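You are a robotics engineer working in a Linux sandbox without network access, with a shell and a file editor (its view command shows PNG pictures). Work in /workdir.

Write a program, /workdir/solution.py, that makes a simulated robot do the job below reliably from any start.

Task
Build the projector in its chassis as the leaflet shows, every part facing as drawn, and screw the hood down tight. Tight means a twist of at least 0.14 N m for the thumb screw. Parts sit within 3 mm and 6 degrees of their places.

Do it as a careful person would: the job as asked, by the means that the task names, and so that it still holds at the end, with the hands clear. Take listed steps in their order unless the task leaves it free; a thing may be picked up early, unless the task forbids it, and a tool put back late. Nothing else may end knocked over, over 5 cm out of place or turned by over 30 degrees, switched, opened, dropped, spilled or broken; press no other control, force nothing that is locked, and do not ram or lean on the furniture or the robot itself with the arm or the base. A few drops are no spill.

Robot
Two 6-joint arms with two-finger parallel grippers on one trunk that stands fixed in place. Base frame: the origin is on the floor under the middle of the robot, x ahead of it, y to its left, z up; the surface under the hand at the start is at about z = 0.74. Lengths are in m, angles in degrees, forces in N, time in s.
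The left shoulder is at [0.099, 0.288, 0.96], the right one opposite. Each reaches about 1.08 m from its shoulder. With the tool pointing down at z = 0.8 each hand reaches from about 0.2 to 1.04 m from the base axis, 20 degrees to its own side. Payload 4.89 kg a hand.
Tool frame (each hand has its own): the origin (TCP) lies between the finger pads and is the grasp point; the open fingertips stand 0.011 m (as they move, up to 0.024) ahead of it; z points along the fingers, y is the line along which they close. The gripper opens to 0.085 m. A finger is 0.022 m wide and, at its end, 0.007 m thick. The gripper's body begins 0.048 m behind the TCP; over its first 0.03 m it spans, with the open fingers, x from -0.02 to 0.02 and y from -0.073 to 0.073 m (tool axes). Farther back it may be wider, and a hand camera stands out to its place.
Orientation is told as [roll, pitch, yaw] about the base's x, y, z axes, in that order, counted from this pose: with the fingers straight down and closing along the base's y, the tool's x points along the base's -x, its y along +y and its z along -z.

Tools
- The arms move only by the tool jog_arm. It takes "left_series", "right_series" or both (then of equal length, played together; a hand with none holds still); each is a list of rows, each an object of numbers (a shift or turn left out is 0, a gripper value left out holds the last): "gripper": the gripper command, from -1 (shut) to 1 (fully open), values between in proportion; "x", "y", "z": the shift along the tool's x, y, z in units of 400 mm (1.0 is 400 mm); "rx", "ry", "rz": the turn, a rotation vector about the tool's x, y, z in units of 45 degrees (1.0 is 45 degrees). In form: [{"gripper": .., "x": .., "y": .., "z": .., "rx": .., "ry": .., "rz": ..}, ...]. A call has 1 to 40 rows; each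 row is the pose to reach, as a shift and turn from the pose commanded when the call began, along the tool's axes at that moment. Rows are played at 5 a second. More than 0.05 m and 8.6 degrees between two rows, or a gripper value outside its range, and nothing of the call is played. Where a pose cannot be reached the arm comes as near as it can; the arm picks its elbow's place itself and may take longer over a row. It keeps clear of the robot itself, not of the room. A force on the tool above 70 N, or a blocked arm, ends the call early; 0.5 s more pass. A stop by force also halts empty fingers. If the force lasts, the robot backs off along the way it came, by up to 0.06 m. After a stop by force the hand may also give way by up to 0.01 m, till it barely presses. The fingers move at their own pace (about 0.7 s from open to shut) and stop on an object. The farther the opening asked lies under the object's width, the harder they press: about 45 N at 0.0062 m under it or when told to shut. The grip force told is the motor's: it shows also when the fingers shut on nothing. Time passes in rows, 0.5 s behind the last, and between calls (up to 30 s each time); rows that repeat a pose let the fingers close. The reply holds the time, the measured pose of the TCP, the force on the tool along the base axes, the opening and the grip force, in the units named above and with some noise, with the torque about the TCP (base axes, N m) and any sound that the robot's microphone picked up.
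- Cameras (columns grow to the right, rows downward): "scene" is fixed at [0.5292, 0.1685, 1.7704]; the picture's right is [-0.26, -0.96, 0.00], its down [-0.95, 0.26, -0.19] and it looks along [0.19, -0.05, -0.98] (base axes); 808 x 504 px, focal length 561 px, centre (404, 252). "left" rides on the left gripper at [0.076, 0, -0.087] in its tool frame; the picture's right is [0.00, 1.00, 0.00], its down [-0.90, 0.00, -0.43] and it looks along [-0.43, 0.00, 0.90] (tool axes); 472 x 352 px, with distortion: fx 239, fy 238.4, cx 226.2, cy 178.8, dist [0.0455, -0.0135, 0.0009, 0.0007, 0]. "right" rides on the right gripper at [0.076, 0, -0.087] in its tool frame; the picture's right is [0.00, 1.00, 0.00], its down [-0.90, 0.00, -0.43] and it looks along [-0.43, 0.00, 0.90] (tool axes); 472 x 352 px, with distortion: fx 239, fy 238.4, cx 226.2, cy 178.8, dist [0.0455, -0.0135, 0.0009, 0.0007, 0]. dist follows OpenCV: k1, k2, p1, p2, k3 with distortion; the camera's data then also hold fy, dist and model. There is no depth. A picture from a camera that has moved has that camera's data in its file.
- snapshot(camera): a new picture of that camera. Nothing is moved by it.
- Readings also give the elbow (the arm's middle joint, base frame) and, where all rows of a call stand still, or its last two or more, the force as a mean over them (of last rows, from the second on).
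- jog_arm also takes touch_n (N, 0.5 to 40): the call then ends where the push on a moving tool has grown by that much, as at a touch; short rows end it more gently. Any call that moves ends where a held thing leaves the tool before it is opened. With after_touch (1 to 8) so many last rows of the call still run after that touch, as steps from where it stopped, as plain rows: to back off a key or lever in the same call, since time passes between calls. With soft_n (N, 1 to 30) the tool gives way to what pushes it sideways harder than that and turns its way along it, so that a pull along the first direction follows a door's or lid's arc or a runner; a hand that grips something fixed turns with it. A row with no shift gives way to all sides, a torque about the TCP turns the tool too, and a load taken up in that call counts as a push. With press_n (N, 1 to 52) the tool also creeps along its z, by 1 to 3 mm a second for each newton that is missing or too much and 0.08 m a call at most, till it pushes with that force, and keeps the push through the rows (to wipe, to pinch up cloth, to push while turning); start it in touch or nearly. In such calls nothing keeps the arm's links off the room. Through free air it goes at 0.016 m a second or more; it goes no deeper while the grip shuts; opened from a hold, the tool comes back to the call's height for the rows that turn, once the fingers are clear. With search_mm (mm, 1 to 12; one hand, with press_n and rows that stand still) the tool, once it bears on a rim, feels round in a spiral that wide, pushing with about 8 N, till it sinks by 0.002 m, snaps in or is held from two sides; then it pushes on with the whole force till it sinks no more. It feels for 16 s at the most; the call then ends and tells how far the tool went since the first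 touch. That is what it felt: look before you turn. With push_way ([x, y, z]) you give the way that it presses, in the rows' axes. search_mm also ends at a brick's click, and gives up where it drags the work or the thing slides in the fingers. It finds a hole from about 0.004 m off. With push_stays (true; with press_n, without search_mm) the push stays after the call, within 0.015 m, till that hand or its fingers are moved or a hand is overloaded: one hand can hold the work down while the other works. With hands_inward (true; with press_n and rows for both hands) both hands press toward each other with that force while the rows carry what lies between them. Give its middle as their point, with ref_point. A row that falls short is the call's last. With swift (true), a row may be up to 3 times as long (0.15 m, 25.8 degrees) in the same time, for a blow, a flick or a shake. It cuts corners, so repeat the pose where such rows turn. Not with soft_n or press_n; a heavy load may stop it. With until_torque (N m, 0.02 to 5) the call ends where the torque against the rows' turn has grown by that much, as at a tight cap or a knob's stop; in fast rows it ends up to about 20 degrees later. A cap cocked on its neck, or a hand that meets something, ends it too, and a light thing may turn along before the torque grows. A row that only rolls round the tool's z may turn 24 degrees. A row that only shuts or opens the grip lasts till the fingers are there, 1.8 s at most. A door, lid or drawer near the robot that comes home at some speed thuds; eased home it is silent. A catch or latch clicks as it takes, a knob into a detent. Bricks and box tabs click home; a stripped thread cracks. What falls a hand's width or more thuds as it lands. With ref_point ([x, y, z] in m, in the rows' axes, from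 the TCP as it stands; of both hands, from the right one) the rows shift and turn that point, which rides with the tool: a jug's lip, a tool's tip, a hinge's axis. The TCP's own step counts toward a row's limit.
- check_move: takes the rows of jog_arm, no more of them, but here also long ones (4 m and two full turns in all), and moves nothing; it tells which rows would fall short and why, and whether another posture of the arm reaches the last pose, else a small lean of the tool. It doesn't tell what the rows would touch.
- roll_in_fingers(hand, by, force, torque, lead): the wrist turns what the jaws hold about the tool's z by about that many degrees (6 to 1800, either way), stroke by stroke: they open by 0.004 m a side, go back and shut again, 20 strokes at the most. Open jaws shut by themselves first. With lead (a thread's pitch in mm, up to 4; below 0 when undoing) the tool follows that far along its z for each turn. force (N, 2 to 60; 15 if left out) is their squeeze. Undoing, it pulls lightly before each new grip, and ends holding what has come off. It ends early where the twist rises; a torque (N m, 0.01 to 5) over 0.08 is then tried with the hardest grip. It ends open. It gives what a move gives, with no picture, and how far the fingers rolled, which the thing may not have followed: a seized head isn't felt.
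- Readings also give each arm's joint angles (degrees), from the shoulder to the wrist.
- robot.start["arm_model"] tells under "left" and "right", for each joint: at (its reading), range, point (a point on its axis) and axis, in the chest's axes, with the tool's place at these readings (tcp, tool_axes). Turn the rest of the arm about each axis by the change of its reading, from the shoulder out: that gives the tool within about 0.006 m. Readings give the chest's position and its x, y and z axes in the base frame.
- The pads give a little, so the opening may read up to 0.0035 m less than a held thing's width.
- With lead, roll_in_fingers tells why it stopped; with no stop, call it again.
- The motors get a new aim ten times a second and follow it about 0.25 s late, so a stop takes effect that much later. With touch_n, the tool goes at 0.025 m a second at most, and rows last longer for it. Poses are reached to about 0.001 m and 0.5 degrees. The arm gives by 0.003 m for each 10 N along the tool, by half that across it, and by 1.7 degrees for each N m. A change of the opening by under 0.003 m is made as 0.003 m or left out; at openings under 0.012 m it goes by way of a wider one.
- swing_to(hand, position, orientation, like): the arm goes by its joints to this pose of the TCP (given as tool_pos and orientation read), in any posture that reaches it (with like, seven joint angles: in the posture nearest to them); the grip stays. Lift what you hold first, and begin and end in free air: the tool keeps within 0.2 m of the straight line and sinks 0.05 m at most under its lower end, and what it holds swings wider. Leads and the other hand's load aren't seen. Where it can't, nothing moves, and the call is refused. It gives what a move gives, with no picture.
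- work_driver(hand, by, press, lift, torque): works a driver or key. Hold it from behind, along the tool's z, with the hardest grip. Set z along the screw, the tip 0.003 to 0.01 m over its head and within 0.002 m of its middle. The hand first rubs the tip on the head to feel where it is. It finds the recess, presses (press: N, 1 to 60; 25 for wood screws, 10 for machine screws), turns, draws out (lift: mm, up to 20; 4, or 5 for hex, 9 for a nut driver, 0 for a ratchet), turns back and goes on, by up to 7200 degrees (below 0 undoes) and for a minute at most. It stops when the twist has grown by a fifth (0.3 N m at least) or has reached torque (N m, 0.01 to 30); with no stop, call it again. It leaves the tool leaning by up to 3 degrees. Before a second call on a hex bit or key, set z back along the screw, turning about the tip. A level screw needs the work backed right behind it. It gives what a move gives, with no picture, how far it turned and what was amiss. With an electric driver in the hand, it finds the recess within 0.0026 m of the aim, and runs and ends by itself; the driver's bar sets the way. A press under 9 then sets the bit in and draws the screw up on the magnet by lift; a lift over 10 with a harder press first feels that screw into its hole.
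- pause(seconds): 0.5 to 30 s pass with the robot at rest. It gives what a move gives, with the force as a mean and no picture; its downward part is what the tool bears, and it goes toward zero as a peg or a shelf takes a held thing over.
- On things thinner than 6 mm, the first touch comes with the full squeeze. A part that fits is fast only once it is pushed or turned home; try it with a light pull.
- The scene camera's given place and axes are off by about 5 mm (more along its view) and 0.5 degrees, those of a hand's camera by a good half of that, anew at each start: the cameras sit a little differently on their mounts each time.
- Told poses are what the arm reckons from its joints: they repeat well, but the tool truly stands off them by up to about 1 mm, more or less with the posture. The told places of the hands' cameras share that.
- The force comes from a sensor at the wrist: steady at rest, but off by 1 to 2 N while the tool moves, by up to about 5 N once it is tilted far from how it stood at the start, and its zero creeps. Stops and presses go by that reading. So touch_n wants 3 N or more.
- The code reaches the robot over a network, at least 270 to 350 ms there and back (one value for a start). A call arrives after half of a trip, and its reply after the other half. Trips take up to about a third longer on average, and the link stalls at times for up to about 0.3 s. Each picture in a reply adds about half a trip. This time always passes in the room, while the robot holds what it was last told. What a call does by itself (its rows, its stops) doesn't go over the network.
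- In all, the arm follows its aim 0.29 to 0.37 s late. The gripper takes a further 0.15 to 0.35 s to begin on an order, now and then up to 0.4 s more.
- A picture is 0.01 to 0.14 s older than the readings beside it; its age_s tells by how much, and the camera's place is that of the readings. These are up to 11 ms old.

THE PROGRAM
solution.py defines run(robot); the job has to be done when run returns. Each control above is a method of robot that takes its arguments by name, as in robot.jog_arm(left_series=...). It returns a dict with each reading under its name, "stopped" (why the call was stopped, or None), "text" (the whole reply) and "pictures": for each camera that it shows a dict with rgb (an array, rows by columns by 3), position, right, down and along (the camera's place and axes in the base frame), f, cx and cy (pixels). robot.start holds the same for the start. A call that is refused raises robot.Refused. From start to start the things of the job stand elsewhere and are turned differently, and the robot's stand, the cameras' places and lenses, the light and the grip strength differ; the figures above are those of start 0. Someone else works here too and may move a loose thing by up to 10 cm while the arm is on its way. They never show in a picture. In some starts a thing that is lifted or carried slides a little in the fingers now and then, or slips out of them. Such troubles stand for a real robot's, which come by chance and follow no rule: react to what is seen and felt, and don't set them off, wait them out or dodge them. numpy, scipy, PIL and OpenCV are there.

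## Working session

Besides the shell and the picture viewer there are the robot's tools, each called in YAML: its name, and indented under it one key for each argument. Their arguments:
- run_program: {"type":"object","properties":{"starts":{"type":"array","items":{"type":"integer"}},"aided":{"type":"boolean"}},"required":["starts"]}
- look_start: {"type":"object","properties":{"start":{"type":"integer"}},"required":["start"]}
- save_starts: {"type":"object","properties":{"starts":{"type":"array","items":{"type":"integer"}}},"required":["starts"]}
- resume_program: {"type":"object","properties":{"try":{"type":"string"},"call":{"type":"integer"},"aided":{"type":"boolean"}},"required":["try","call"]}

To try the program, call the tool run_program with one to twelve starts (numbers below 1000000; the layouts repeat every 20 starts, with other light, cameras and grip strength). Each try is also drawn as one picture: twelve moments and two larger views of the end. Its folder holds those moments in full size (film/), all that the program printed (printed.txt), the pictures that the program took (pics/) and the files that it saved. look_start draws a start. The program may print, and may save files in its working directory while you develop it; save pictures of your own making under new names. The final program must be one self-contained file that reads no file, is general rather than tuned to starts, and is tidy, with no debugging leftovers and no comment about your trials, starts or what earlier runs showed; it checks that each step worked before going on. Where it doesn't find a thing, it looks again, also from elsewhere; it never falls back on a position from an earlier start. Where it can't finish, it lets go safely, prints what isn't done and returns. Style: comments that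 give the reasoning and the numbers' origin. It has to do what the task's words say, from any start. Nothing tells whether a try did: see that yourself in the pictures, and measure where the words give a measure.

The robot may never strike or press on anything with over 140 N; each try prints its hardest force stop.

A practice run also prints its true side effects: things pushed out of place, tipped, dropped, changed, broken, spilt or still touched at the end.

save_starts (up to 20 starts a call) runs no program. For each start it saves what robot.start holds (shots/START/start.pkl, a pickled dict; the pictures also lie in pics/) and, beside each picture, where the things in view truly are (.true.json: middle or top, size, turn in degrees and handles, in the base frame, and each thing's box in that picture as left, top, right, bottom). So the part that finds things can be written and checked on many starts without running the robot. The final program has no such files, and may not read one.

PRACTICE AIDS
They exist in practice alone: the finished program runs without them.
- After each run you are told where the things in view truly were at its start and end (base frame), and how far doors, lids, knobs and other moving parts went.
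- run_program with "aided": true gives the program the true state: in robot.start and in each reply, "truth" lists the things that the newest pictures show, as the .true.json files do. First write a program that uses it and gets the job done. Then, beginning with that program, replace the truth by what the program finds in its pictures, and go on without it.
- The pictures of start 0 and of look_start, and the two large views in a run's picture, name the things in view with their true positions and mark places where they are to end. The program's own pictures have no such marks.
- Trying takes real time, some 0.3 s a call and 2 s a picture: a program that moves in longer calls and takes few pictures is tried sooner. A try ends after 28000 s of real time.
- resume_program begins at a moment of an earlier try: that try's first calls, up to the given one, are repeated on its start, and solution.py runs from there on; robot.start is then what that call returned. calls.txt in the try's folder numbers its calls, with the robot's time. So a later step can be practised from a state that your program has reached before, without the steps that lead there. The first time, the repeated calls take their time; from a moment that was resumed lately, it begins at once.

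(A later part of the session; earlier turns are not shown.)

```bash
cd /workdir; cat dev/src/40_space.py dev/src/50_arm.py
```

```text
# ---------------------------------------------------------------------------
# Room to move: ways for the hand, places to look from, and grips
# ---------------------------------------------------------------------------

class Setback(Exception):
    """A step didn't go as planned; it can be tried again after a new look."""


# Room kept beside and below the fingers (and their load), and beside and below the rest of the hand.
TIGHT = (2, 0.7), (8, 5)
ROOMY = (4, 3), (12, 10)
# Loose things may have been moved unseen, so a travelling hand reckons with the hood's height everywhere.
TRAVEL = (12, 18, 55), (20, 20, 55)
GAPE = 3    # how far each finger stands off a part, at the least, before and after the grip


class Relief:
    """How high things stand over each square millimetre of the table."""
    CORNER, SIZE = np.array([200, -800]), np.array([1200, 1600])

    def __init__(self, bodies, level, back):
        self.level = level
        self.heights = np.full(self.SIZE, level, 'f4')
        self.heights[int(back) - self.CORNER[0]:] = 2000
        self.widened = {}
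        for shape, frame in bodies:
            for solid in shape.solids:
                self.add(solid, frame)

    def add(self, solid, frame):
        corners = carry(frame, solid.corners)[:, :2] - self.CORNER
        low, high = np.clip([corners.min(axis=0), corners.max(axis=0) + 1], 0, self.SIZE).astype(int)
        x, y = np.ogrid[low[0]:high[0], low[1]:high[1]]
        top, bottom = np.inf, -np.inf
        for a, b, c, d in solid.faces_and_edges[0] @ inverse(frame):
            outside = a * (x + self.CORNER[0] + 0.5) + b * (y + self.CORNER[1] + 0.5) + d
            if c > -1e-4:
                top = np.minimum(top, -outside / max(c, 1e-6))
            else:
                bottom = np.maximum(bottom, -outside / c)
        patch = self.heights[low[0]:high[0], low[1]:high[1]]
        np.maximum(patch, np.where(top >= bottom, top, 0), out=patch, casting='unsafe')

    def around(self, points, margin):
        """The greatest height within that margin of each point; wide margins use coarser cells."""
        cell = 1 if margin < 8 else 4
        if margin not in self.widened:
            coarse = cv2.dilate(self.heights, np.ones((cell, cell)), anchor=(0, 0))[::cell, ::cell]
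            disc = cv2.getStructuringElement(cv2.MORPH_ELLIPSE, (2 * (margin // cell) + 1,) * 2)
            self.widened[margin] = cv2.dilate(coarse, disc)
        x, y = (np.clip(points[..., i] - self.CORNER[i], 0, self.SIZE[i] - 1).astype(int) // cell for i in (0, 1))
        return self.widened[margin][x, y]

    def lack(self, points, beside, below, least=0):
        """By how much each row of points has to rise to have that room over things at least so high."""
        return np.max(np.maximum(self.around(points, beside), self.level + least) + below - points[..., 2], axis=-1)

    def hand_lack(self, tools, hand, room):
        return np.maximum(*(self.lack(carry_each(tools, shape.skin), *margins)
                            for shape, margins in zip((hand.fingers, hand.body), room)))

    def arm_lack(self, side, tools):
        return self.lack(posture(side, tools).links, LINK_RADIUS + 10, LINK_RADIUS + 10)

    def travel_lack(self, arm, tools):
        """By how much each tool pose has to rise for that arm to pass there as it is now."""
        # An empty hand gets the room to open and shut.
        hand = gripper(round(arm.gap)) if arm.load else gripper(10, (WIDE_OPEN - 10) / 2)
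        lack = np.maximum(self.hand_lack(tools, hand, TRAVEL), self.arm_lack(arm.side, tools))
        if arm.load:
            lack = np.maximum(lack, self.lack(carry_each(tools @ arm.hold, arm.load.shape.skin), *TRAVEL[0]))
        return lack


DOWN = pose(turn=180 * Y)   # the tool with roll, pitch and yaw at zero


def aimed(at, along, spin):
    """The tool spun about the vertical and then leant so that it points along a direction."""
    return pose(at, turn_onto(-Z, along)) @ pose(turn=spin * Z) @ DOWN


def spin_of(tool):
    upright = pose(turn=turn_onto(tool[:3, 2], -Z)) @ tool
    return np.degrees(np.arctan2(-upright[0, 1], upright[1, 1]))


def route(relief, arm, goal):
    """The lowest way to a goal, straight or bowed toward the robot, that stays over everything."""
    start = arm.pose
    distance = np.linalg.norm(goal[:3, 3] - start[:3, 3])
    short = (spin_of(goal) - spin_of(start) + 180) % 360 - 180
    ways = []
    # The last joint can't pass its stop, so the hand may have to spin the long way round.
    for bow, spin in itertools.product((0, 60, 130, 220), (short, short - np.copysign(360, short))):
        count = int(max((distance + 2 * bow) / 10, (abs(spin) + angle(start[:3, 2], goal[:3, 2])) / 4)) + 2
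        blends = [(t, (1 - t) * start + t * goal) for t in np.linspace(0, 1, count)]
        tools = np.array([aimed(blend[:3, 3] - bow * np.sin(np.pi * t) * X, blend[:3, 2], spin_of(start) + t * spin)
                          for t, blend in blends])
        if np.abs(np.diff(posture(arm.side, tools).roll)).max() > 90:
            continue
        lack = np.maximum(relief.travel_lack(arm, tools), 0)
        # Rise once and sink once, and a pose early and late, as the arm cuts corners.
        z = np.pad(tools[:, 2, 3] + lack, 1, mode='edge')
        tools[:, 2, 3] = np.minimum(np.maximum.accumulate(z)[2:], np.maximum.accumulate(z[::-1])[:1:-1])
        if posture(arm.side, tools).possible[3:].all():
            ways.append((0.3 * bow + lack.max(), tools))
            if lack.max() < 20:
                break
    if not ways:
        raise Setback(f'the {arm.name} hand finds no way to its goal')
    return [*min(ways, key=lambda way: way[0])[1], goal]


def viewpoint(world, arm, thing, frame, earlier, distance, rival):
    """The tool pose from which a thing shows best and most unlike in the earlier views, or None.

    With a rival pose, what counts most is that the two would look different from there.
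    """
    # The thing should show near the picture's middle, which the fingers leave free.
    sight = pose(turn=-17 * Y)[:3, 2]
    target = frame[:3, 3]
    spin, lean, scale = np.array(list(itertools.product(range(0, 360, 15), (30, 15, -5, -22), (1, 1.3)))).T
    tools = (pose(target, np.outer(spin, Z)) @ pose(turn=np.outer(lean, Y)) @ DOWN
             @ pose(-CAMERA_AT - distance * np.outer(scale, sight)))
    stance = posture(arm.side, tools)
    usable = stance.possible & (stance.stretch < FULL_STRETCH - 15) & (world.relief().travel_lack(arm, tools) <= 0)
    if not usable.any():
        return None
    eyes = carry_each(tools, CAMERA_AT[None])[:, 0]
    novelty = np.min([np.full(len(tools), 60)] + [angle(eyes - target, view.eye - target) for view in earlier], axis=0)
    effort = np.abs(stance.roll - posture(arm.side, arm.pose[None]).roll) / 10
    # A little chance keeps a look that has failed from being repeated just as it was.
    merit = np.where(usable, novelty - effort - 40 * scale - 0.5 * lean + LOT.uniform(0, 5, len(tools)), -np.inf)
    shortlist = np.argsort(-merit)[:min(usable.sum(), 30 if rival is None else 150)]
    others = world.bodies(thing)
    shown, telling = np.zeros((2, len(shortlist)))
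    for i, eye in enumerate(eyes[shortlist]):
        rays = rays_onto(eye, target, thing.shape.radius, 14 if rival is None else 40)
        own = cast(eye, rays, [(thing.shape, frame)])
        free = own.distance < cast(eye, rays, others).distance + 2
        shown[i] = free.sum() / max(np.sum(own.body == 0), 1)
        if rival is not None:
            telling[i] = np.sum(free & (own.paint != cast(eye, rays, [(thing.shape, rival)]).paint))
    return tools[shortlist[np.argmax(merit[shortlist] + 60 * shown + 200 * telling / max(telling.max(), 1))]]


Grips = namedtuple('Grips', 'poses widths costs')


def pad_places(kind, half, along):
    """Where to try the middle of the pad's end on a face: so far aside of its centre, and so far past it."""
    if kind is SCREW:
        return [(0, depth) for depth in (1, 3, 5)]
    depths = list(range(-16, 13, 4))
    # A flat part needs the pad's leading corner to come within a millimetre of the table.
    return [(aside, depth) for aside in (-8, -4, 0, 4, 8) for depth in depths + [
        (half[i] - 1 - PAD_WIDTH / 2 * abs(along[1 - i]) - aside * np.sign(along[i]) * (-along[1], along[0])[i])
        / abs(along[i]) for i in (0, 1) if abs(along[i]) > 0.4 and half[i] < 7]]


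@lru_cache(None)
def grips(kind):
    """The ways to hold a thing: tool poses in its frame, each with its width and with a cost for its flaws."""
    found = []
    for clamp, heading in itertools.product(kind.clamps, np.radians(np.arange(0, 360, 15))):
        normal, *face = np.roll(np.eye(3), -clamp.axis, axis=0)
        width, half = clamp.size[clamp.axis], np.array(face) @ clamp.size / 2
        cells = np.stack(np.meshgrid(*(np.arange(0.5 - h, h) for h in half)), axis=-1).reshape(-1, 2)
        along = np.array([np.cos(heading), np.sin(heading)])
        across = np.array([-along[1], along[0]])
        for aside, depth in pad_places(kind, half, along):
            behind = depth - cells @ along
            patch = cells[(behind > 0) & (behind < PAD_LENGTH) & (np.abs(cells @ across - aside) < PAD_WIDTH / 2)]
            if len(patch) < 8 or behind.max() > 48:
                continue
            # The pads resist a twist by the spread of their patch; the weight pulls at its distance.
            middle = patch.mean(axis=0)
            cost = (clamp.cost + 1.5 / min(np.linalg.norm(patch - middle, axis=1).mean(), 6)
                    + 0.02 * np.linalg.norm(middle) + 0.03 * abs(aside))
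            z = along @ face
            for y in (normal, -normal):
                tool = pose(clamp.centre + (aside * across + (depth - fingertip(width)) * along) @ face)
                tool[:3, :3] = np.c_[np.cross(y, z), y, z]
                found.append((tool, width, cost))
    if kind is SCREW:
        # The head is round, so any of its diameters will do.
        found += [(turn @ tool, width, cost) for tool, width, cost in found if width == HEAD_WIDTH
                  for turn in kind.alike[1:12]]
    if kind is HOOD:
        # The hood itself is in the way of all but steep grips that end above the foot of its handle.
        found = [grip for grip in found if grip[0][2, 2] < -0.8
                 and carry(grip[0], gripper(grip[1]).fingers.corners)[:, 2].min() > 28]
    return Grips(*map(np.array, zip(*found)))


def like_grips(kind, grip):
    """Which of a kind's grips are within 10 mm and 20 degrees of this one."""
    off = inverse(grip) @ grips(kind).poses
    return (np.linalg.norm(off[:, :3, 3], axis=1) < 10) & (Rotation.from_matrix(off[:, :3, :3]).magnitude() < 0.35)


def way_out(tools):
    """The steepest direction in which open fingers come off what is between them."""
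    closing = tools[..., :3, 1]
    return unit(Z - closing[..., 2:] * closing)


def grip_costs(relief, kind, frame, wanted):
    """For the left and the right arm, the cost of each wanted grip on a thing at that pose; else infinity."""
    choice = grips(kind)
    tools = frame @ choice.poses
    lean, slant = angle(tools[:, :3, 2], -Z), angle(way_out(tools), Z)
    costs = np.full((2, len(tools)), np.inf)
    index = np.flatnonzero(wanted & (lean < 62) & (slant < 40))
    rise = max(40, relief.lack(carry(frame, kind.shape.skin), *TRAVEL[0]))
    for row, side in zip(costs, (1, -1)):
        low, high = (posture(side, pose(lift * Z) @ tools[index]) for lift in (0, rise))
        stretch = np.maximum(low.stretch, high.stretch)
        fine = (low.possible & (np.abs(low.roll) < 165) & (stretch < FULL_STRETCH - 8)
                & (relief.arm_lack(side, tools[index]) <= 0))
        row[index[fine]] = (0.8 * (lean[index] / 45) ** 2 + (slant[index] / 20) ** 2 + 0.2 * (stretch / 800) ** 4)[fine]
    for width in np.unique(choice.widths):
        index = np.flatnonzero(np.isfinite(costs).any(axis=0) & (choice.widths == width))
        hand = gripper(width, GAPE)
        costs[:, index[relief.hand_lack(tools[index], hand, TIGHT) > 0]] = np.inf
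        index = index[np.isfinite(costs[:, index]).any(axis=0)]
        costs[:, index[relief.hand_lack(tools[index], hand, ROOMY) > 0]] += 0.4
        # Straight up is free wherever the grip is; a slanting way out has to be checked.
        index = index[slant[index] > 3]
        for back in (10, 20, 35):
            backed = moved(tools[index], back * way_out(tools[index])) if len(index) else tools[index]
            costs[:, index[relief.hand_lack(backed, hand, TIGHT) > 0]] = np.inf
    return costs


Leg = namedtuple('Leg', 'arm number grip width goal final')
REGRIP_COST = 2.5


def plan(world, thing, at_work, aside=False):
    """The next carry toward a thing's seat: straight there, or to a place on the table to take it anew.

    With `aside` it is always the latter.
    """
    kind, choice, relief = thing.kind, grips(thing.kind), world.relief(thing)
    own = choice.costs + thing.mishaps
    start = grip_costs(relief, kind, thing.pose, True) + own + [[0.3 * (arm is not at_work)] for arm in world.arms]
    if not np.isfinite(start).any():
        raise Setback(f'no grip reaches the {thing.name}')
    seats = goals = [thing.holder.pose @ thing.seat @ turn for turn in kind.alike if turn[2, 2] > 0.9]
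    ends = np.array([grip_costs(relief, kind, goal, np.isfinite(start).any(axis=0) & (not aside)) for goal in goals])
    if (start + ends).min() > start.min() + REGRIP_COST:
        seated = np.min([grip_costs(relief, kind, goal, True) for goal in goals], axis=0)
        stops = world.resting_places(thing)
        # One stop on the way needs only the grips that work at either end; more stops need them all.
        for wanted in (np.isfinite(np.minimum(start, seated)).any(axis=0), own < 1.5):
            there = np.array([grip_costs(relief, kind, stop, wanted) for stop in stops]).reshape(-1, *start.shape)
            onward = seated
            for _ in range(3):
                remaining = there + REGRIP_COST + (there + own + onward).min(axis=(1, 2), keepdims=True)
                onward = np.minimum(seated, remaining.min(axis=0, initial=np.inf))
            if np.isfinite(start + onward).any():
                break
        goals, ends = goals + stops, np.vstack([ends, remaining])
    if not np.isfinite(start + ends).any():
        raise Setback(f'no grip leads the {thing.name} to its seat')
    goal, arm, number = np.unravel_index(np.argmin(start + ends), ends.shape)
    return Leg(world.arms[arm], number, choice.poses[number], choice.widths[number], goals[goal], goal < len(seats))
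# ---------------------------------------------------------------------------
# One arm, and what is known of the table
# ---------------------------------------------------------------------------

SQUEEZE = 7     # an opening this far under a part's width gives the full grip


class Arm:
    def __init__(self, robot, readings, name, side):
        self.robot, self.readings, self.name, self.side = robot, readings, name, side
        self.mount = pose()     # how the camera sits off its told pose
        self.zero = np.zeros(3)  # what makes its told places agree with the other arm's
        self.gain = np.ones(3)  # what undoes the camera's colour cast and exposure
        self.load = None        # the thing in the fingers,
        self.hold = None        # its pose in the tool frame,
        self.width = None       # and the opening with which it was gripped

    def reading(self, name):
        return np.array(self.readings[f'{self.name}_{name}'], float)

    @property
    def pose(self):
        turn = Rotation.from_euler('xyz', self.reading('orientation'), degrees=True)
        return pose(1000 * self.reading('tool_pos') + self.zero, turn.as_rotvec(degrees=True)) @ DOWN

    @property
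    def gap(self):
        return 1000 * float(self.reading('finger_gap'))

    def call(self, control, **arguments):
        """Works a control, keeps the readings, and notices if the load is gone."""
        try:
            reply = control(**arguments)
        except self.robot.Refused as refusal:
            raise Setback(f'the {self.name} arm refuses: {refusal}') from refusal
        self.readings.update(reply)
        if self.load:
            self.load.pose = self.pose @ self.hold
            if 'left the tool' in (reply['stopped'] or '') or self.gap < self.width - 3:
                thing, self.load = self.load, None
                thing.state, thing.tumbled = ASTRAY, True
                raise Setback(f'the {thing.name} has slipped out of the fingers')
        return reply

    def jog(self, tools, **options):
        """Plays tool poses as rows; two more at the end let the arm, which lags, come to rest."""
        steps = [np.concatenate(difference(pose(), inverse(self.pose) @ tool)) for tool in tools]
        rows = [dict(zip(('x', 'y', 'z', 'rx', 'ry', 'rz'), (step / np.repeat([400, 45], 3)).tolist()))
                for step in steps]
        return self.call(self.robot.jog_arm, **{f'{self.name}_series': rows + 2 * rows[-1:]}, **options)

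    def paced(self, path, stride):
        """Poses along a path from here, at most a stride and a row's turn apart."""
        path = [self.pose, *path]
        marks = np.cumsum([0] + [max(np.array(apart(*pair)) / (stride, 8)) + 1e-6 for pair in zip(path, path[1:])])
        tools = []
        for place in np.interp(np.linspace(0, marks[-1], int(marks[-1]) + 2)[1:-1], marks, range(len(path))):
            shift, turn = difference(path[int(place)], path[int(place) + 1])
            tools.append(moved(path[int(place)], place % 1 * shift, place % 1 * turn))
        return tools + path[-1:]

    def follow(self, path, stride=None):
        """Moves along a path through free air, more slowly with a load."""
        tools = self.paced(path, stride or (25 if self.load else 42))
        # A call is kept short of the half turn at which a rotation vector flips.
        for first in range(0, len(tools), 20):
            rows = tools[first:first + 20]
            reply = self.jog(rows)
            if max(apart(self.pose, rows[-1])) > 8:
                raise Setback(f'the {self.name} arm is held up: {reply["stopped"] or "out of reach"}')

    def settle(self, goal):
        """Takes out what a move has left over; under 0.3 mm or degrees the joints' friction wins."""
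        for _ in range(2):
            if max(apart(self.pose, goal)) > 0.3:
                self.jog(self.paced([goal], 5))

    def feel(self, goal, stride, force=5):
        """Goes straight toward a goal till it meets that force, and tells how far short it stopped."""
        self.jog(self.paced([goal], max(stride, apart(self.pose, goal)[0] / 36)), touch_n=force)
        return apart(self.pose, goal)[0]

    def wriggle_down(self, force, radius):
        """Presses straight down while feeling round for the way in."""
        self.jog([self.pose] * 3, press_n=force, search_mm=radius, push_way=(-self.pose[2, :3]).tolist())

    def open_to(self, gap):
        if abs(self.gap - gap) > 1.5:
            command = float(np.clip(2 * gap / WIDE_OPEN - 1, -1, 1))
            self.call(self.robot.jog_arm, **{f'{self.name}_series': [{'gripper': command}]})

    def let_go(self, gape):
        """Opens by so much a side and draws the fingers off."""
        self.load = None
        self.open_to(self.gap + 2 * gape)
        self.follow([moved(self.pose, 35 * way_out(self.pose))], 8)

    def view(self):
        return View(self.robot.snapshot(camera=self.name)['pictures'][self.name], self)


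class World:
    """The things of the job, as far as they have been found."""

    def __init__(self, robot):
        readings = dict(robot.start)
        self.arms = [Arm(robot, readings, 'left', 1), Arm(robot, readings, 'right', -1)]
        self.level = 740    # the table's height as the task gives it, till it has been measured
        self.table = None   # the outline of the table top
        self.jig, self.chassis, self.rack = Thing('jig', JIG), Thing('chassis', CHASSIS), Thing('rack', RACK)
        self.leaflet, self.stand, self.bin = Thing('leaflet', LEAFLET), Thing('stand', STAND), Thing('bin', BIN)
        # The parts stand in the order of the leaflet's steps.
        self.parts = [Thing(name, kind, self.chassis, pose((*place, FLOOR + kind.clamps[0].size[2] / 2), turn * Z))
                      for (name, (place, turn, _, _)), kind
                      in zip(SEATS.items(), (LAMP, FUNNEL, FRESNEL, FRESNEL, PANEL, MIRROR, LENS, BOARD, FAN))]
        self.hood = Thing('hood', HOOD, self.chassis, pose((0, 0, FLOOR + HOOD_HEIGHT / 2)))
        self.screws = [Thing(f'{rank} thumb screw', SCREW, self.hood, pose((*post, SCREW_HOME + THREAD_LENGTH)))
                       for rank, post in zip(('first', 'second'), POSTS)]
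        self.loose = [*self.parts, self.hood, *self.screws]
        self.things = [self.jig, self.chassis, self.rack, self.leaflet, self.stand, self.bin, *self.loose]
        self.last_relief = None, None

    def placed(self, *but):
        return [(thing.shape, thing.pose) for thing in self.things if thing.pose is not None and thing not in but]

    def bodies(self, *but):
        """All that may show in a picture, except these things."""
        return self.placed(*but) + [(self.table, pose(self.level * Z))]

    def relief(self, *but, also=()):
        """The heights of all that stands on the table, except these things."""
        bodies = [*self.placed(*but, *(arm.load for arm in self.arms)), *also]
        state = b''.join(frame.tobytes() for _, frame in bodies)
        if state != self.last_relief[0]:
            # The leaflet stands at the back of the table; behind it comes the wall.
            back = 1350 if self.leaflet.pose is None else carry(self.leaflet.pose, LEAFLET.shape.corners)[:, 0].max()
            self.last_relief = state, Relief(bodies, self.level, back)
        return self.last_relief[1]

    def shut_in(self, thing):
        """Whether a part is under the hood, or the hood under a screw."""
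        if thing is self.hood:
            return any(screw.seated for screw in self.screws)
        return thing in self.parts and thing.seated and apart(self.hood.pose, self.chassis.pose)[0] < 180

    def cramped(self, screw):
        """Whether the hood, once it is on, would keep the hands from a screw that lay 5 mm nearer to it."""
        toward = difference(screw.pose, self.chassis.pose)[0] * (1, 1, 0)
        if self.hood.seated or np.linalg.norm(toward) > 250:
            return False
        relief = self.relief(screw, *self.parts, also=[(HOOD.shape, self.chassis.pose @ self.hood.seat)])
        return not np.isfinite(grip_costs(relief, SCREW, moved(screw.pose, 5 * unit(toward)), True)).any()

    def unclear(self):
        """The things that have to be looked for before the work goes on, those that have fallen first."""
        return sorted((thing for thing in self.loose if thing.state and not self.shut_in(thing)),
                      key=lambda thing: -thing.state)

    def nearer_arm(self, thing):
        """The arm that is better placed for both a thing and the chassis."""
        return self.arms[0 if thing.pose[1, 3] + self.chassis.pose[1, 3] > 0 else 1]

    def disturb(self, thing):
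        """Notes that whatever is next to a thing may have been touched by it."""
        for other in self.loose:
            reach = other.shape.radius + thing.shape.radius + 40
            if np.linalg.norm((other.pose - thing.pose)[:2, 3]) < reach:
                other.state = max(other.state, MAYBE_MOVED)

    def inland(self, points):
        """How far points lie inside the table's edge."""
        planes = self.table.solids[0].faces_and_edges[0]
        planes = planes[np.abs(planes[:, 2]) < 0.5]
        return -(points @ planes[:, :3].T + planes[:, 3]).max(axis=-1)

    def free_spots(self, thing):
        """Bare places with room for a thing and a hand, those best in reach of both arms first."""
        spots = np.stack(np.meshgrid(range(440, 900, 15), range(-600, 600, 15), [self.level]), axis=-1).reshape(-1, 3)
        relief, radius = self.relief(thing), int(thing.shape.radius)
        room = sum((relief.around(spots, radius + spare) < self.level + 1) * (self.inland(spots) > radius + 15)
                   for spare in (4, 15, 30, 50)).astype(float)
        cost = np.linalg.norm((spots - (560, 0, self.level)) / (150, 100, 1), axis=1) - 1.2 * room
        return [frame[:3, 3] for frame in unlike(thing.kind, pose(spots[room > 0][np.argsort(cost[room > 0])][:400]),
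                                                 2, 120, 180)]

    def resting_places(self, thing):
        """Poses in which a thing could be put down on the table."""
        turned = [spin @ thing.kind.resting(side) for side in thing.kind.sides[:thing.kind.steady]
                  for spin in turns_about(Z, 8)]
        return [pose(spot) @ frame for spot in self.free_spots(thing) for frame in unlike(thing.kind, turned, 48, 99, 20)]
```

```bash
cd /workdir; cat dev/src/60_scout.py
```

```text
# ---------------------------------------------------------------------------
# Looking
# ---------------------------------------------------------------------------

HIGH = 1080     # a hand at this height clears the leaflet, the tallest thing on the table
# Places (x, y, pitch) from which the left hand sees its half of the table; the right one mirrors them.
LOOKOUTS = ((540, 400, 0), (770, 400, 0), (860, 330, -20), (730, 100, -10), (540, 120, 0))

# How far a guessed pose may be off: x, y, z and the turns about them.
ANYHOW = (10, 10, 10, 10, 10, 10)
UPRIGHT = (10, 10, 2, 0.01, 0.01, 10)
WITHIN_PLAY = (2, 2, 0.5, 0.01, 0.01, 1)


class Scout:
    """Moves the hands about and keeps the world up to date with their cameras."""

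    def __init__(self, world):
        self.world = world
        self.arm = world.arms[0]    # the arm at work; the other one waits at its side

    def raised(self, arm, tool):
        """The tool pose, lifted to where the hand can come and go."""
        return moved(tool, max(0, self.world.relief().travel_lack(arm, tool[None])[0] + 0.5) * Z)

    def park(self, arm):
        home = aimed((450, 620 * arm.side, HIGH), -Z, 0)
        if apart(arm.pose, home)[0] > 20:
            arm.follow(route(self.world.relief(), arm, home))

    def travel(self, arm, goal):
        for other in self.world.arms:
            if other is not arm:
                self.park(other)
        self.arm = arm
        arm.follow(route(self.world.relief(), arm, goal))

    def view(self):
        """A picture from where the hand is. Things that it misses in their places are to be looked for."""
        view = self.arm.view()
        for thing in self.world.loose:
            # A glint can raise a false alarm time and again, so each thing is allowed only a few.
            if thing.pose is not None and thing is not self.arm.load and not thing.state and thing.alarms < 3:
                support = colour_support(view, thing.shape, thing.pose, self.world.bodies(thing))
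                if support.area > 0.3 * thing.shape.aspects.area.mean() and support.against > 0.35:
                    thing.state, thing.alarms = MAYBE_MOVED, thing.alarms + 1
        return view

    def view_from(self, arm, tool):
        self.travel(arm, tool)
        arm.open_to(WIDE_OPEN)
        return self.view()

    def look_at(self, thing, frame, earlier=(), distance=None, rival=None):
        """One more view of a thing at that pose, by the arm at work if it gets there."""
        for arm in sorted(self.world.arms, key=lambda arm: arm is not self.arm):
            tool = viewpoint(self.world, arm, thing, frame, earlier, distance or 150 + 0.7 * thing.shape.radius, rival)
            if tool is not None:
                return self.view_from(arm, tool)
        raise Setback(f'no camera gets near the {thing.name}')

    def look_round(self, thing, count, distance=None):
        """So many views of a thing's place, from different sides."""
        views = []
        for _ in range(count):
            views.append(self.look_at(thing, thing.pose, views, distance))
        return views

    def survey(self, scatter=0):
        """Views of the whole table; with scatter, from other places than before."""
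        views = []
        for arm, (x, y, pitch) in itertools.product(self.world.arms, LOOKOUTS):
            back, aside, spin = LOT.uniform((0, -scatter, -scatter), scatter)
            place = x - back, y * arm.side + aside, HIGH
            views.append(self.view_from(arm, aimed(place, -pose(turn=pitch * Y)[:3, 2], spin)))
        return views

    def sighting(self, thing, guess, views, doubt=ANYHOW):
        """The thing fitted to the views near a guess."""
        kind, others = thing.kind, self.world.bodies(thing)
        frame = fit(kind.shape, guess, views, others, doubt, FROM_AFAR)
        if kind is SCREW:
            # Its turn about its own axis doesn't show; the grips want its y level.
            frame = frame @ pose(turn=np.degrees(np.arctan2(frame[2, 1], frame[2, 0])) * Z)
        side = frame[:3, :3] @ kind.sides[np.argmax(kind.sides @ frame[2, :3])]
        # What is level as nearly as the pictures can tell, a millimetre at its rim, is taken to be so.
        if angle(side, Z) < np.degrees(1 / kind.shape.radius):
            frame, doubt = moved(frame, turn=turn_onto(side, Z)), UPRIGHT
        return Sighting(kind.shape, fit(kind.shape, frame, views, others, doubt, FROM_NEAR[1:]), views, others)

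    def best_of(self, thing, guesses, views, doubt=ANYHOW):
        return max((self.sighting(thing, guess, views, doubt) for guess in guesses), key=lambda found: found.score)

    def contest(self, thing, found, views, doubt=ANYHOW):
        """The best of a sighting and its flips, and the pose of the next best unless that is clearly worse."""
        kind, others = thing.kind, self.world.bodies(thing)
        size = np.ptp(kind.shape.corners, axis=0)
        flips = [found.pose @ turn for turn in QUARTER_TURNS
                 if np.abs(np.abs(turn[:3, :3]) @ size - size).max() < 10 and (doubt is ANYHOW or turn[2, 2] > 0.9)]
        field = [found] + [Sighting(kind.shape, fit(kind.shape, flip, views, others, doubt), views, others)
                           for flip in unlike(kind, [found.pose] + flips, 24, 1, 30)[1:]]
        scores = np.array([sighting.score for sighting in field])
        if thing.pose is not None:
            # What hasn't fallen still has the same side up.
            same = [((sighting.pose @ kind.alike)[:, 2, :3] @ thing.pose[2, :3]).max() > 0.7 for sighting in field]
            scores[same] += (0.2 if thing.tumbled else 3) * CLEAR_LEAD
        first, *close = (field[i] for i in np.argsort(-scores) if scores[i] > scores.max() - CLEAR_LEAD)
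        if first is not found:
            found = self.sighting(thing, first.pose, views, doubt)
        return found, close[0].pose if close else None

    def spot(self, thing, views):
        """Finds a thing that stands somewhere on the table in the views of a survey."""
        corners = self.world.table.corners[:, :2]
        search = Search(thing.kind, views, self.world.bodies(thing), self.world.level)
        guesses = search.best(corners.min(axis=0), corners.max(axis=0), True, 4, thing.shape.radius)
        if guesses:
            found, _ = self.contest(thing, self.best_of(thing, guesses, views, UPRIGHT), views, UPRIGHT)
            if found.likely:
                thing.pose = found.pose

    def spot_all(self, things, views):
        """Spots these things, and surveys again from elsewhere for those still missing. The bin may be absent."""
        for again in (False, True, True):
            if again:
                views += self.survey(40)
            for thing in things:
                if thing.pose is None:
                    self.spot(thing, views)
            missing = [thing.name for thing in things if thing.pose is None and thing is not self.world.bin]
            if not missing:
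                return
        raise Setback(f'the {missing[0]} is nowhere to be seen')

    def study(self, thing, guess):
        """Looks at a guess from several sides till the thing's pose is certain; returns the views, or None."""
        views, rival = [self.look_at(thing, guess)], None
        while len(views) < 5:
            views.append(self.look_at(thing, guess, views, rival=rival))
            found = self.sighting(thing, guess, views)
            if not found.sure or thing.tumbled:
                search = Search(thing.kind, views, self.world.bodies(thing), self.world.level)
                near = search.best(guess[:2, 3] - 40, guess[:2, 3] + 40, False, 5)
                found = self.best_of(thing, [found.pose] + near, views)
            if found.score <= 0:
                return None
            found, rival = self.contest(thing, found, views)
            # Views that were aimed beside the thing are too poor to settle its pose.
            aimed_well, guess = apart(guess, found.pose)[0] < 25, found.pose
            if found.sure and aimed_well and rival is None:
                thing.tumbled = False
                break
        if not found.sure:
            return None
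        # Of poses that look alike, the one turned least from the last known is kept.
        known = guess if thing.kind is SCREW else thing.pose
        thing.pose = min(guess @ thing.kind.alike, key=lambda frame: apart(frame, known)[1])
        return views

    def guesses(self, thing):
        """Where a thing may be: where it was, near there, or anywhere on the table."""
        world, radius = self.world, thing.shape.radius
        if thing.state == ASTRAY:
            drop = world.relief(thing).lack(carry(thing.pose, thing.shape.skin), 0, 0)
            thing.pose = moved(thing.pose, min(drop, 0) * Z)
        else:
            yield thing.pose
        # A thing is moved by 100 at most, and rolls about as far when it falls.
        search = Search(thing.kind, self.look_round(thing, 3, 280), world.bodies(thing), world.level)
        yield from search.best(thing.pose[:2, 3] - 160, thing.pose[:2, 3] + 160, False, 3, radius)
        corners = world.table.corners[:, :2]
        search = Search(thing.kind, self.survey(40), world.bodies(thing), world.level)
        yield from search.best(corners.min(axis=0), corners.max(axis=0), False, 4, radius)

    def locate(self, thing):
        """Finds a thing exactly, wherever it is now, notes whether it is seated, and returns close views of it."""
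        views = next(filter(None, (self.study(thing, guess) for guess in self.guesses(thing))), None)
        thing.state = UNDISTURBED
        if views is None:
            raise Setback(f'the {thing.name} is nowhere to be seen')
        thing.seated = False
        if apart(thing.pose, thing.holder.pose @ thing.seat)[0] < 10:
            self.refit(thing.holder, views)
            thing.seated = is_seated(thing)
        return views

    def refit(self, thing, views):
        """Corrects the pose of the chassis or hood, which have a little play; what sits in it moves along."""
        others = self.world.bodies(thing)
        frame = fit(thing.shape, thing.pose, views, others, WITHIN_PLAY, (5, 2.5, 1.5))
        if Sighting(thing.shape, frame, views, others).likely:
            thing.pose = frame

    def calibrate(self, arm, survey):
        """Learns how an arm's camera sits: only then do views of the jig from near and far agree."""
        world, jig, self.arm = self.world, self.world.jig, arm
        near = self.look_round(jig, 5)
        views = [view for view in survey + near if view.arm is arm]
        for reaches in ((12, 8, 5, 3), (2, 1.5)):
            jig.pose = fit(JIG.shape, jig.pose, views, world.bodies(jig), UPRIGHT, reaches, arm)
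            world.level = jig.pose[2, 3]
            world.chassis.pose = self.best_of(world.chassis, jig.pose @ JIG.alike, near, UPRIGHT).pose

    def sort_plates(self, full_rack):
        """Tells by their colours which plate stands in which slot of the rack, and which way round."""
        world = self.world
        self.arm = world.nearer_arm(full_rack)
        views = self.look_round(full_rack, 3)
        world.rack.pose = self.sighting(full_rack, full_rack.pose, views, UPRIGHT).pose
        plates = [part for part in world.parts if part.kind in (FRESNEL, PANEL, MIRROR, BOARD)]
        slots = [world.rack.pose @ pose((x, 0, RACK_FLOOR)) for x in RACK_SLOTS]
        choices = np.array([[slot @ plate.kind.resting(Z) @ HALF_TURNS[:2] for slot in slots] for plate in plates])
        scores = np.zeros(choices.shape[:3])
        for choice, view in itertools.product(np.ndindex(scores.shape), views):
            support = colour_support(view, plates[choice[0]].shape, choices[choice], world.bodies())
            scores[choice] += support.area * support.votes
        for i, slot in zip(*linear_sum_assignment(-scores.max(axis=2))):
            plates[i].pose = choices[i, slot, scores[i, slot].argmax()]
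        world.rack.pose = self.best_of(world.rack, world.rack.pose @ FULL_RACK.alike, views, UPRIGHT).pose

    def take_stock(self):
        """Finds the table and everything on it."""
        world = self.world
        left, right = world.arms
        for arm in world.arms:
            arm.follow([moved(arm.pose, (HIGH - arm.pose[2, 3]) * Z)])
        views = self.survey()
        points = np.vstack([view.table_points(world.level) for view in views])[:, :2].astype('f4')
        # The cameras' errors make the table seem a little larger than it is.
        middle, size, turn = cv2.minAreaRect(points)
        world.table = Shape([prism(cv2.boxPoints((middle, np.subtract(size, 20), turn)), (-1, 0), 'table')])
        # The hands go lower only when the tall things are known. Of two things
        # in one colour the larger comes first, lest the smaller be seen in it.
        self.spot_all([world.leaflet, world.hood, world.jig, world.bin], views)
        world.chassis.pose = world.jig.pose
        self.calibrate(right, views)
        seen_by_right = world.jig.pose
        self.calibrate(left, views)
        right.zero = difference(seen_by_right, world.jig.pose)[0]
        for view in views:
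            view.correct()
        world.hood.pose = self.sighting(world.hood, world.hood.pose, views, UPRIGHT).pose
        full_rack = Thing('rack', FULL_RACK)
        self.spot_all([full_rack], views)
        self.sort_plates(full_rack)
        self.spot_all([world.stand, *world.loose], views)


def is_seated(thing):
    """Whether a thing is in its seat, well within the 3 mm and 6 degrees that the task allows."""
    seat = thing.holder.pose @ thing.seat
    off, turn = difference(seat, thing.pose)[0], turn_between(thing.kind, seat, thing.pose)
    if thing.kind is SCREW:
        # A screw leans a little till its thread takes, and sinks as it is turned.
        return np.hypot(*off[:2]) < 2.5 and -THREAD_LENGTH - 2 < off[2] < 2 and turn < 9
    return np.linalg.norm(off) < 2.2 and turn < 4.5
```

```bash
cd /workdir; cat dev/src/70_builder.py; cat dev/harness.py; cat dev/build.py; cat dev/ed.py; cat dev/lg dev/brief
```

```text
# ---------------------------------------------------------------------------
# Building
# ---------------------------------------------------------------------------

TORQUE = 0.2        # N m; the task's 0.14 and a good margin for the wrist sensor's error
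NEARLY_DOWN = 2.5   # what stands on the mouth of its guides is at least twice as high over its seat
MOST_STEPS, MOST_SETBACKS = 150, 20     # a job without any trouble takes under 30 steps


class Builder:
    def __init__(self, robot):
        self.world = World(robot)
        self.scout = Scout(self.world)
        self.leg = None     # the carry under way,
        self.origin = None  # and the pose from which it began
        self.tight = []

    def gape(self, thing, tool, width):
        """How far the fingers can stand off a thing in this place."""
        relief = self.world.relief(thing)
        return next((gape for gape in (8, 5) if relief.hand_lack(tool[None], gripper(width, gape), TIGHT) <= 0), GAPE)

    def take(self, thing, leg, views):
        """Grips a thing and draws it out of its place."""
        arm, scout = leg.arm, self.scout

        def approach(back):
            tool = thing.pose @ leg.grip
            return moved(tool, back * way_out(tool))

        gape = self.gape(thing, approach(0), leg.width)
        scout.travel(arm, scout.raised(arm, approach(35)))
        arm.open_to(leg.width + 2 * gape)
        # A last look from right above shows whether it is still there.
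        last = scout.sighting(thing, thing.pose, views + [scout.view()])
        if not last.sure or apart(last.pose, thing.pose)[0] > 3:
            raise Setback(f'the {thing.name} is not where it was')
        if apart(last.pose, thing.pose)[1] < 5:
            thing.pose = last.pose
        if arm.feel(approach(35), 5) > 4 or arm.feel(approach(0), 4) > 3:
            arm.follow([approach(35)], 8)
            raise Setback(f'the fingers meet something on their way to the {thing.name}')
        arm.open_to(leg.width - SQUEEZE)
        if abs(arm.gap - leg.width) > 2:
            arm.let_go(max(gape + (leg.width - arm.gap) / 2, 2))
            raise Setback(f'the fingers have not closed on the {thing.name} as they should')
        # The pads centre and square the thing; along them it stays as the hand has really come to stand.
        shift, turn = difference(pose(), inverse(arm.pose) @ approach(0))
        arm.load, arm.width = thing, arm.gap
        arm.hold = pose(shift * (1, 0, 1), turn * (0, 1, 0)) @ inverse(leg.grip)
        self.leg, self.origin = leg, thing.pose
        arm.follow([moved(arm.pose, 35 * way_out(arm.pose))], 8)

    def check_hold(self, arm, view):
        """Corrects the load's pose in the fingers by a picture."""
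        thing = arm.load
        others = self.world.bodies(thing)

        def fitted(drop, doubt, reaches):
            frame = fit(thing.shape, moved(thing.pose, -drop * Z), [view], others, doubt, reaches)
            return Sighting(thing.shape, frame, [view], others)

        # One picture tells little about the distance, so the grip is trusted unless the load has plainly slid.
        kept = fitted(0, (0.3,) * 6, FROM_NEAR)
        slid = max((fitted(drop, (1, 1, 4, 3, 3, 3), FROM_AFAR) for drop in (0, 5, 10, 15)),
                   key=lambda found: found.score)
        plainly = slid.score > kept.score + 0.1 * abs(slid.score) and max(apart(slid.pose, kept.pose)) > 2
        thing.pose = slid.pose if plainly else kept.pose
        arm.hold = inverse(arm.pose) @ thing.pose

    def put(self, thing, leg):
        """Carries the load to the leg's goal, lowers it till it stands, and lets go."""
        arm, scout, goal = leg.arm, self.scout, leg.goal

        def stuck():
            return thing.pose[2, 3] > goal[2, 3] + NEARLY_DOWN

        scout.travel(arm, scout.raised(arm, goal @ inverse(arm.hold)))
        # Load and seat show in one picture, so the camera's errors cancel.
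        view = scout.view()
        self.check_hold(arm, view)
        if leg.final and thing.kind is not HOOD:
            seat = inverse(thing.holder.pose) @ goal
            scout.refit(thing.holder, [view])
            goal = thing.holder.pose @ seat
        tool = goal @ inverse(arm.hold)
        mouth = moved(tool, self.world.relief().lack(carry(goal, thing.shape.skin), 2, 4) * Z)
        if arm.feel(mouth, 5) < 4:
            arm.settle(mouth)
            arm.feel(moved(tool, -3 * Z), 1.5, 6)
        if stuck():
            self.check_hold(arm, scout.view())
        if stuck() and leg.final:
            arm.wriggle_down(8, 3)
        if stuck():
            raise Setback(f'the {thing.name} does not go down')
        arm.let_go(self.gape(thing, arm.pose, leg.width))

    def put_back(self, thing):
        """Gets rid of a load that won't go where it should: back where it was, or onto the bare table."""
        world, leg = self.world, self.leg
        place, self.origin = self.origin, None
        if place is None or apart(place, world.chassis.pose)[0] < 130:
            places = world.resting_places(thing)
            wanted = np.arange(len(grips(thing.kind).costs)) == leg.number
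            costs = [grip_costs(world.relief(), thing.kind, place, wanted)[world.arms.index(leg.arm), leg.number]
                     + LOT.uniform(0, 0.2) for place in places]
            if not np.isfinite(costs).any():
                raise Setback(f'there is no place to put the {thing.name} down')
            place = places[np.argmin(costs)]
        self.put(thing, leg._replace(goal=place, final=False))

    def advance(self, thing, aside=False):
        """Looks where a thing is and, unless that is its seat, carries it one leg of the way there."""
        world, scout = self.world, self.scout
        if apart(scout.arm.pose, thing.pose)[0] > 120:
            scout.arm = world.nearer_arm(thing)
        views = scout.locate(thing)
        if thing.seated:
            return
        leg = plan(world, thing, scout.arm, aside)
        # Each arm errs in its own way, so the one that carries looks for itself. The
        # hood hides its seat while it is carried, so that is looked at beforehand.
        if leg.arm is not scout.arm or thing is world.hood:
            scout.arm = leg.arm
            if thing is world.hood:
                scout.refit(world.chassis, scout.look_round(world.chassis, 2))
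                if world.unclear():
                    return
            views = scout.locate(thing)
            leg = plan(world, thing, scout.arm, aside)
        try:
            self.take(thing, leg, views)
            self.put(thing, leg)
        except Setback:
            world.disturb(thing)
            if thing.state != ASTRAY:
                thing.mishaps = thing.mishaps + 0.5 * like_grips(thing.kind, leg.grip)
            raise

    def turning_pose(self, screw):
        """The arm and the tool pose to turn a screw with: upright, or leaning as little as the reach needs."""
        head = np.r_[(screw.holder.pose @ screw.seat)[:2, 3], screw.pose[2, 3]]
        relief = self.world.relief(screw)
        arms = sorted(self.world.arms, key=lambda arm: arm is not self.scout.arm)
        for lean, arm in itertools.product(range(9), arms):
            outward = unit((head - shoulder_of(arm.side)) * (1, 1, 0))
            along = unit(np.tan(np.radians(lean)) * outward - Z)
            # The pads end 4 past the middle of the head, and so keep off the hood when it is down.
            tools = np.array([aimed(head + (4 - fingertip(HEAD_WIDTH)) * along, along, spin)
                              for spin in range(0, 360, 10)])
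            # With the last joint in its middle there is room for strokes either way.
            tool = tools[np.argmin(np.abs(posture(arm.side, tools).roll))]
            if (posture(arm.side, self.scout.raised(arm, tool)[None]).stretch < FULL_STRETCH - 8
                    and relief.hand_lack(tools, gripper(HEAD_WIDTH, 4), TIGHT).max() <= 0):
                return arm, tool
        raise Setback(f'no hand can turn the {screw.name}')

    def tighten(self, screw):
        """Turns a screw that stands in its post till it takes the torque, and sees that its head is down."""
        scout = self.scout
        scout.arm = self.turning_pose(screw)[0]
        scout.locate(screw)
        if not screw.seated:
            return
        arm, tool = self.turning_pose(screw)
        scout.travel(arm, scout.raised(arm, tool))
        arm.open_to(HEAD_WIDTH + 14)
        if arm.feel(tool, 4) > 3:
            raise Setback(f'the fingers meet something on their way to the {screw.name}')
        # Each call makes about two turns; the thread has six and a quarter.
        for _ in range(6):
            arm.settle(tool)
            stop = arm.call(arm.robot.roll_in_fingers, hand=arm.name, by=800, lead=PITCH, torque=TORQUE)['stopped']
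            if stop:
                break
            tool = moved(tool, (arm.pose[2, 3] - tool[2, 3]) * Z)
        arm.let_go(GAPE)
        scout.locate(screw)
        height = carry(inverse(screw.holder.pose), screw.pose[:3, 3])[2] - SCREW_HOME
        if 'torque asked' not in (stop or '') or not screw.seated or height > 1.5:
            raise Setback(f'the {screw.name} has not come tight ({stop})')
        self.tight.append(screw)

    def still_to_do(self):
        """The steps that are left, in their order, each as words, a method and the thing that it takes."""
        world = self.world
        return ([('put down', self.put_back, arm.load) for arm in world.arms if arm.load]
                + [('look for', self.scout.locate, thing) for thing in world.unclear()]
                + [('move aside', partial(self.advance, aside=True), screw)
                   for screw in world.screws if world.cramped(screw)]
                + [('fit', self.advance, thing) for thing in world.loose if not thing.seated]
                + [('tighten', self.tighten, screw) for screw in world.screws if screw not in self.tight])

    def build(self):
        self.scout.take_stock()
        setbacks = 0
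        for _ in range(MOST_STEPS):
            if not self.still_to_do() or setbacks == MOST_SETBACKS:
                break
            _, step, thing = self.still_to_do()[0]
            try:
                step(thing)
            except Setback as setback:
                print(f'Setback: {setback}.')
                setbacks += 1

    def stand_clear(self):
        """Lowers any load till it rests, lets go of it, and takes the hands away."""
        for arm in self.world.arms:
            with suppress(Setback):
                if arm.load:
                    drop = self.world.relief().lack(carry(arm.load.pose, arm.load.shape.skin), 0, -3)
                    arm.feel(moved(arm.pose, min(drop, 0) * Z), 3)
                    arm.let_go(GAPE)
            with suppress(Setback):
                self.scout.park(arm)


def run(robot):
    builder = Builder(robot)
    try:
        builder.build()
    except Setback as setback:
        print(f'Giving up: {setback}.')
    finally:
        builder.stand_clear()
    left = [f'{words} the {thing.name}' for words, _, thing in builder.still_to_do()]
    print(f'Not done: {", ".join(left)}.' if left else 'The projector is built and its hood is screwed down tight.')
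# ---- practice harness ----
import pickle, sys, time, traceback, functools
_LOG=open(OPT.get('log','log.txt'),'w'); _S=dict(n=0,t=0,truth={},pics=0,drops=0); _R=np.random.default_rng()
def log(*a): _LOG.write(f"[{_S['n']:3d} {_S['t']:5.0f}s c{time.process_time():4.0f}] "+' '.join(str(x) for x in a)+'\n'); _LOG.flush()
_print=print
def print(*a): log('PRINT',*a)
def ps(T):
    if T is None: return 'None'
    e=Rotation.from_matrix(T[:3,:3]).as_rotvec(degrees=True); return '(%.1f %.1f %.1f|%.1f %.1f %.1f)'%(*T[:3,3],*e)
NAMES={'lamp':'lamp','funnel':'funnel','fresnel':'fresnel','panel':'panel','mirror':'mirror','unit':'unit','board':'board','fan':'fan','hood':'hood','screw':'screw','chassis':'chassis','leaflet':'leaflet'}
def truth_of(thing,T=None):
    T=thing.pose if T is None else T
    key=[k for k in NAMES if k in thing.name]
    c=[t for n,ts in _S['truth'].items() if key and key[0] in n for t in ts]
    if not c or T is None: return ''
    mid=carry(T,(thing.shape.corners.max(0)+thing.shape.corners.min(0))/2)
    t=min(c,key=lambda t:np.linalg.norm(np.array(t['centre'])*1000-mid))
    d=mid-np.array(t['centre'])*1000; dy=(np.degrees(np.arctan2(T[1,0],T[0,0]))-t['yaw']+180)%360-180
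    return 'ERR(%.1f %.1f %.1f yaw %.0f tilt %.0f/%.0f)'%(*d,dy,angle(T[:3,2],Z),t['tilt'])
class Recorder:
    def __init__(s,robot):
        s.r=robot; s.Refused=robot.Refused; s.start=robot.start; s.f=open('rec.pkl','wb') if OPT.get('rec',1) else None; s.keep('start',{},robot.start)
    def keep(s,name,kw,r):
        tr={}
        for t in r.get('truth') or []: tr.setdefault(t['name'],[]).append(t)
        for n,ts in tr.items():
            old=_S['truth'].get(n,[])
            if len(ts)==1 and ('screw' in n or 'fresnel' in n) and old: ts=ts+[max(old,key=lambda o:np.linalg.norm(np.subtract(o['centre'],ts[0]['centre'])))]
            _S['truth'][n]=ts
        _S['t']=r.get('time',_S['t'])
        if s.f: pickle.dump((name,kw,dict(r)),s.f); s.f.flush()
    def __getattr__(s,name):
        def call(**kw):
            w=_S.get('w'); a=w and [a for a in w.arms if a.load]
            if a and name=='jog_arm' and len(kw)==1 and _S['drops']<OPT.get('maxdrops',4) and any(k in a[0].load.name for k in OPT.get('only',[''])):
                key=a[0].name+'_series'; rows=kw[key]
                if len(rows)>4 and _R.random()<OPT.get('drop',0)*len(rows)/30:
                    i=_R.integers(len(rows)-2); g=min(1,2*(a[0].gap+14)/85-1); _S['drops']+=1; log('FORCED DROP',a[0].load.name,'row',i,'of',len(rows))
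                    r=dict(s.r.jog_arm(**{key:rows[:i]+[dict(x,gripper=g) for x in rows[i:i+4]]})); r['stopped']='the held thing left the tool'; _S['n']+=1; s.keep(name,kw,r); return r
            r=getattr(s.r,name)(**kw); _S['n']+=1; _S['pics']+=name=='snapshot'; s.keep(name,kw,r)
            if name!='snapshot':
                ex=[l for l in r['text'].split('\n') if not l.startswith(('left','right','chest','time'))]
                if ex: log('   reply',name,str(ex).replace('; the commanded pose now lies on the row\'s line, as far along as the tool got','').replace('the force on the tool changed by as much as was asked','touch'))
            return r
        return call
def trace(owner,name,fmt):
    f=owner[name] if isinstance(owner,dict) else getattr(owner,name)
    @functools.wraps(f)
    def g(*a,**k):
        pre=fmt(*a,**k); next(pre); r=f(*a,**k)
        try: pre.send(r)
        except StopIteration: pass
        return r
    if isinstance(owner,dict): owner[name]=g
    else: setattr(owner,name,g)
def sg(s): return 's%.0f v%.2f e%.2f w%.2f'%(s.score,s.votes,s.share,s.worst)
def _contest(self,thing,best,views,doubt=None):
    b,rival=yield; log('  seen',thing.name,len(views),views[-1].arm.name[0],ps(b.pose),sg(b),'RIVAL' if rival is not None else '','FLIP' if b is not best else '','' if b.sure else 'UNSURE',truth_of(thing,b.pose))
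trace(Scout,'contest',_contest)
def _study(self,thing,guess):
    r=yield
    if not r: log('  study FAILED',thing.name,ps(guess),truth_of(thing,guess))
trace(Scout,'study',_study)
def _view(self):
    was={t for t in self.world.loose if t.state}; v=yield; v.n=_S['n']
    for t in self.world.loose:
        if t.state and t not in was: log('  ALARM',t.name,np.round(colour_support(v,t.shape,t.pose,self.world.bodies(t)),2).tolist(),truth_of(t))
    if OPT.get('rec',1): pickle.dump((_S['n'],v.arm.mount,self.world.level,self.world.table and self.world.table.corners,{t.name:t.pose for t in self.world.things},v.arm.load and v.arm.load.name,v.arm.zero),open('states.pkl','ab'))
trace(Scout,'view',_view)
def _cal(self,arm,*a):
    yield; log('calibrated',arm.name,'mount',ps(arm.mount),'jig',ps(self.world.jig.pose),'chassis',ps(self.world.chassis.pose),truth_of(self.world.chassis))
trace(Scout,'calibrate',_cal)
def _refit(self,thing,views):
    T=thing.pose; yield; log('  refit',thing.name,ps(pose(*difference(T,thing.pose))),truth_of(thing))
trace(Scout,'refit',_refit)
def _plan(world,thing,*a):
    l=yield; log(' plan',thing.name,l.arm.name,'width',l.width,'final' if l.final else 'STOP '+ps(l.goal),'lean %.0f->%.0f'%(angle((thing.pose@l.grip)[:3,2],-Z),angle((l.goal@l.grip)[:3,2],-Z)),'tip',carry(l.grip,[0,0,fingertip(l.width)]).round(1))
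trace(globals(),'plan',_plan)
def _hold(self,arm,view):
    h=arm.hold; yield; log('  hold',ps(pose(*difference(h,arm.hold))),truth_of(arm.load))
trace(Builder,'check_hold',_hold)
def _let(self,gape):
    t=self.load
    if t: log('  let go',t.name,'in seat',ps(inverse(t.holder.pose@t.seat)@t.pose),'F',self.reading('contact_force'),'gape',gape,truth_of(t))
    yield
trace(Arm,'let_go',_let)
def _seated(t):
    r=yield; log('  seated',r,t.name,ps(inverse(t.holder.pose@t.seat)@t.pose))
trace(globals(),'is_seated',_seated)
class Done(BaseException): pass
def _stock(self):
    _S['w']=self.world; yield; log('stock level %.1f'%self.world.level,'table',self.world.table.corners[:4,:2].round().tolist())
    for t in self.world.things: log('   ',t.name,ps(t.pose),truth_of(t))
    if OPT.get('stock_only'): raise Done
trace(Scout,'take_stock',_stock)
_run=run
def run(robot):
    global _R; _R=np.random.default_rng([OPT.get('seed',0),int(abs(sum(robot.start['left_tool_pos'])+robot.start['pictures']['scene']['position'][0])*1e4)])
    try: _run(Recorder(robot))
    except Done: pass
    except Exception: log('CRASH',traceback.format_exc()); _print('CRASH',traceback.format_exc()[-300:])
    log('END pics',_S['pics'])
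"""build.py [harness options...]: concatenates src into solution.py; with arguments, appends the practice harness."""
import sys,glob
src='\n\n'.join(open(f).read().rstrip()+'\n' for f in sorted(glob.glob('/workdir/dev/src/*.py')))
src=src.replace('import Rotation\n\n\nX, Y','import Rotation\n\nX, Y')
open('/workdir/dev/sol.py','w').write(src)
if len(sys.argv)>1 and sys.argv[1]!='final':
    src+='\n\nOPT=dict('+','.join(sys.argv[2:])+')\n'+open('/workdir/dev/harness.py').read()
if len(sys.argv)>1: open('/workdir/solution.py','w').write(src)
compile(src,'s','exec'); print(len(src.splitlines()),'lines')
"""from ed import sub: exact, unique replacement in dev/src."""
import glob
def sub(old,new,files=None):
    hits=[f for f in sorted(glob.glob(files or '/workdir/dev/src/*.py')) if old in open(f).read()]
    assert len(hits)==1 and open(hits[0]).read().count(old)==1,(hits,old[:80])
    s=open(hits[0]).read().replace(old,new); open(hits[0],'w').write(s)
def between(a,b,new,files=None):
    hits=[f for f in sorted(glob.glob(files or '/workdir/dev/src/*.py')) if a in open(f).read()]
    assert len(hits)==1 and open(hits[0]).read().count(a)==1,(hits,a[:80])
    s=open(hits[0]).read(); i=s.index(a); j=s.index(b,i+1) if b else len(s); open(hits[0],'w').write(s[:i]+new+s[j:])
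H='/workdir/dev/harness.py'
#!/bin/bash
# lg RUN(012:8) [from call] [to call] [grep -v pattern]
d=$(ls -d /workdir/runs/*${1/:/_start}); awk -v a=${2:-54} -v b=${3:-99999} '{ if (match($0,/^\[ *[0-9]+/)) n=substr($0,2,RLENGTH-1)+0; if (n>=a && n<=b) print }' $d/log.txt | grep -v "^\[.*\]     " | grep -Ev "${4:-^ZZZ}" | sed -E 's/^\[ *([0-9]+) [^]]*\] */\1 /; s/ +/ /g; s/-0\.0\b/0/g; s/\.0\b//g; s/\b0\././g; s/ tilt 0\/0//' | cut -c1-${W:-200}
#!/bin/bash
# brief NNN: the notable lines of each try of a batch
for d in /workdir/runs/$1_*; do s=${d##*start}; echo "== $s"; /workdir/dev/lg $1:$s 48 | grep -E "${2:-Setback|Giving|Not done|is built|CRASH|Error|FORCED|FAILED|first touch|seated False|END|UNSURE|ALARM}" | cut -c1-${W:-150} | head -${N:-22}; done
```

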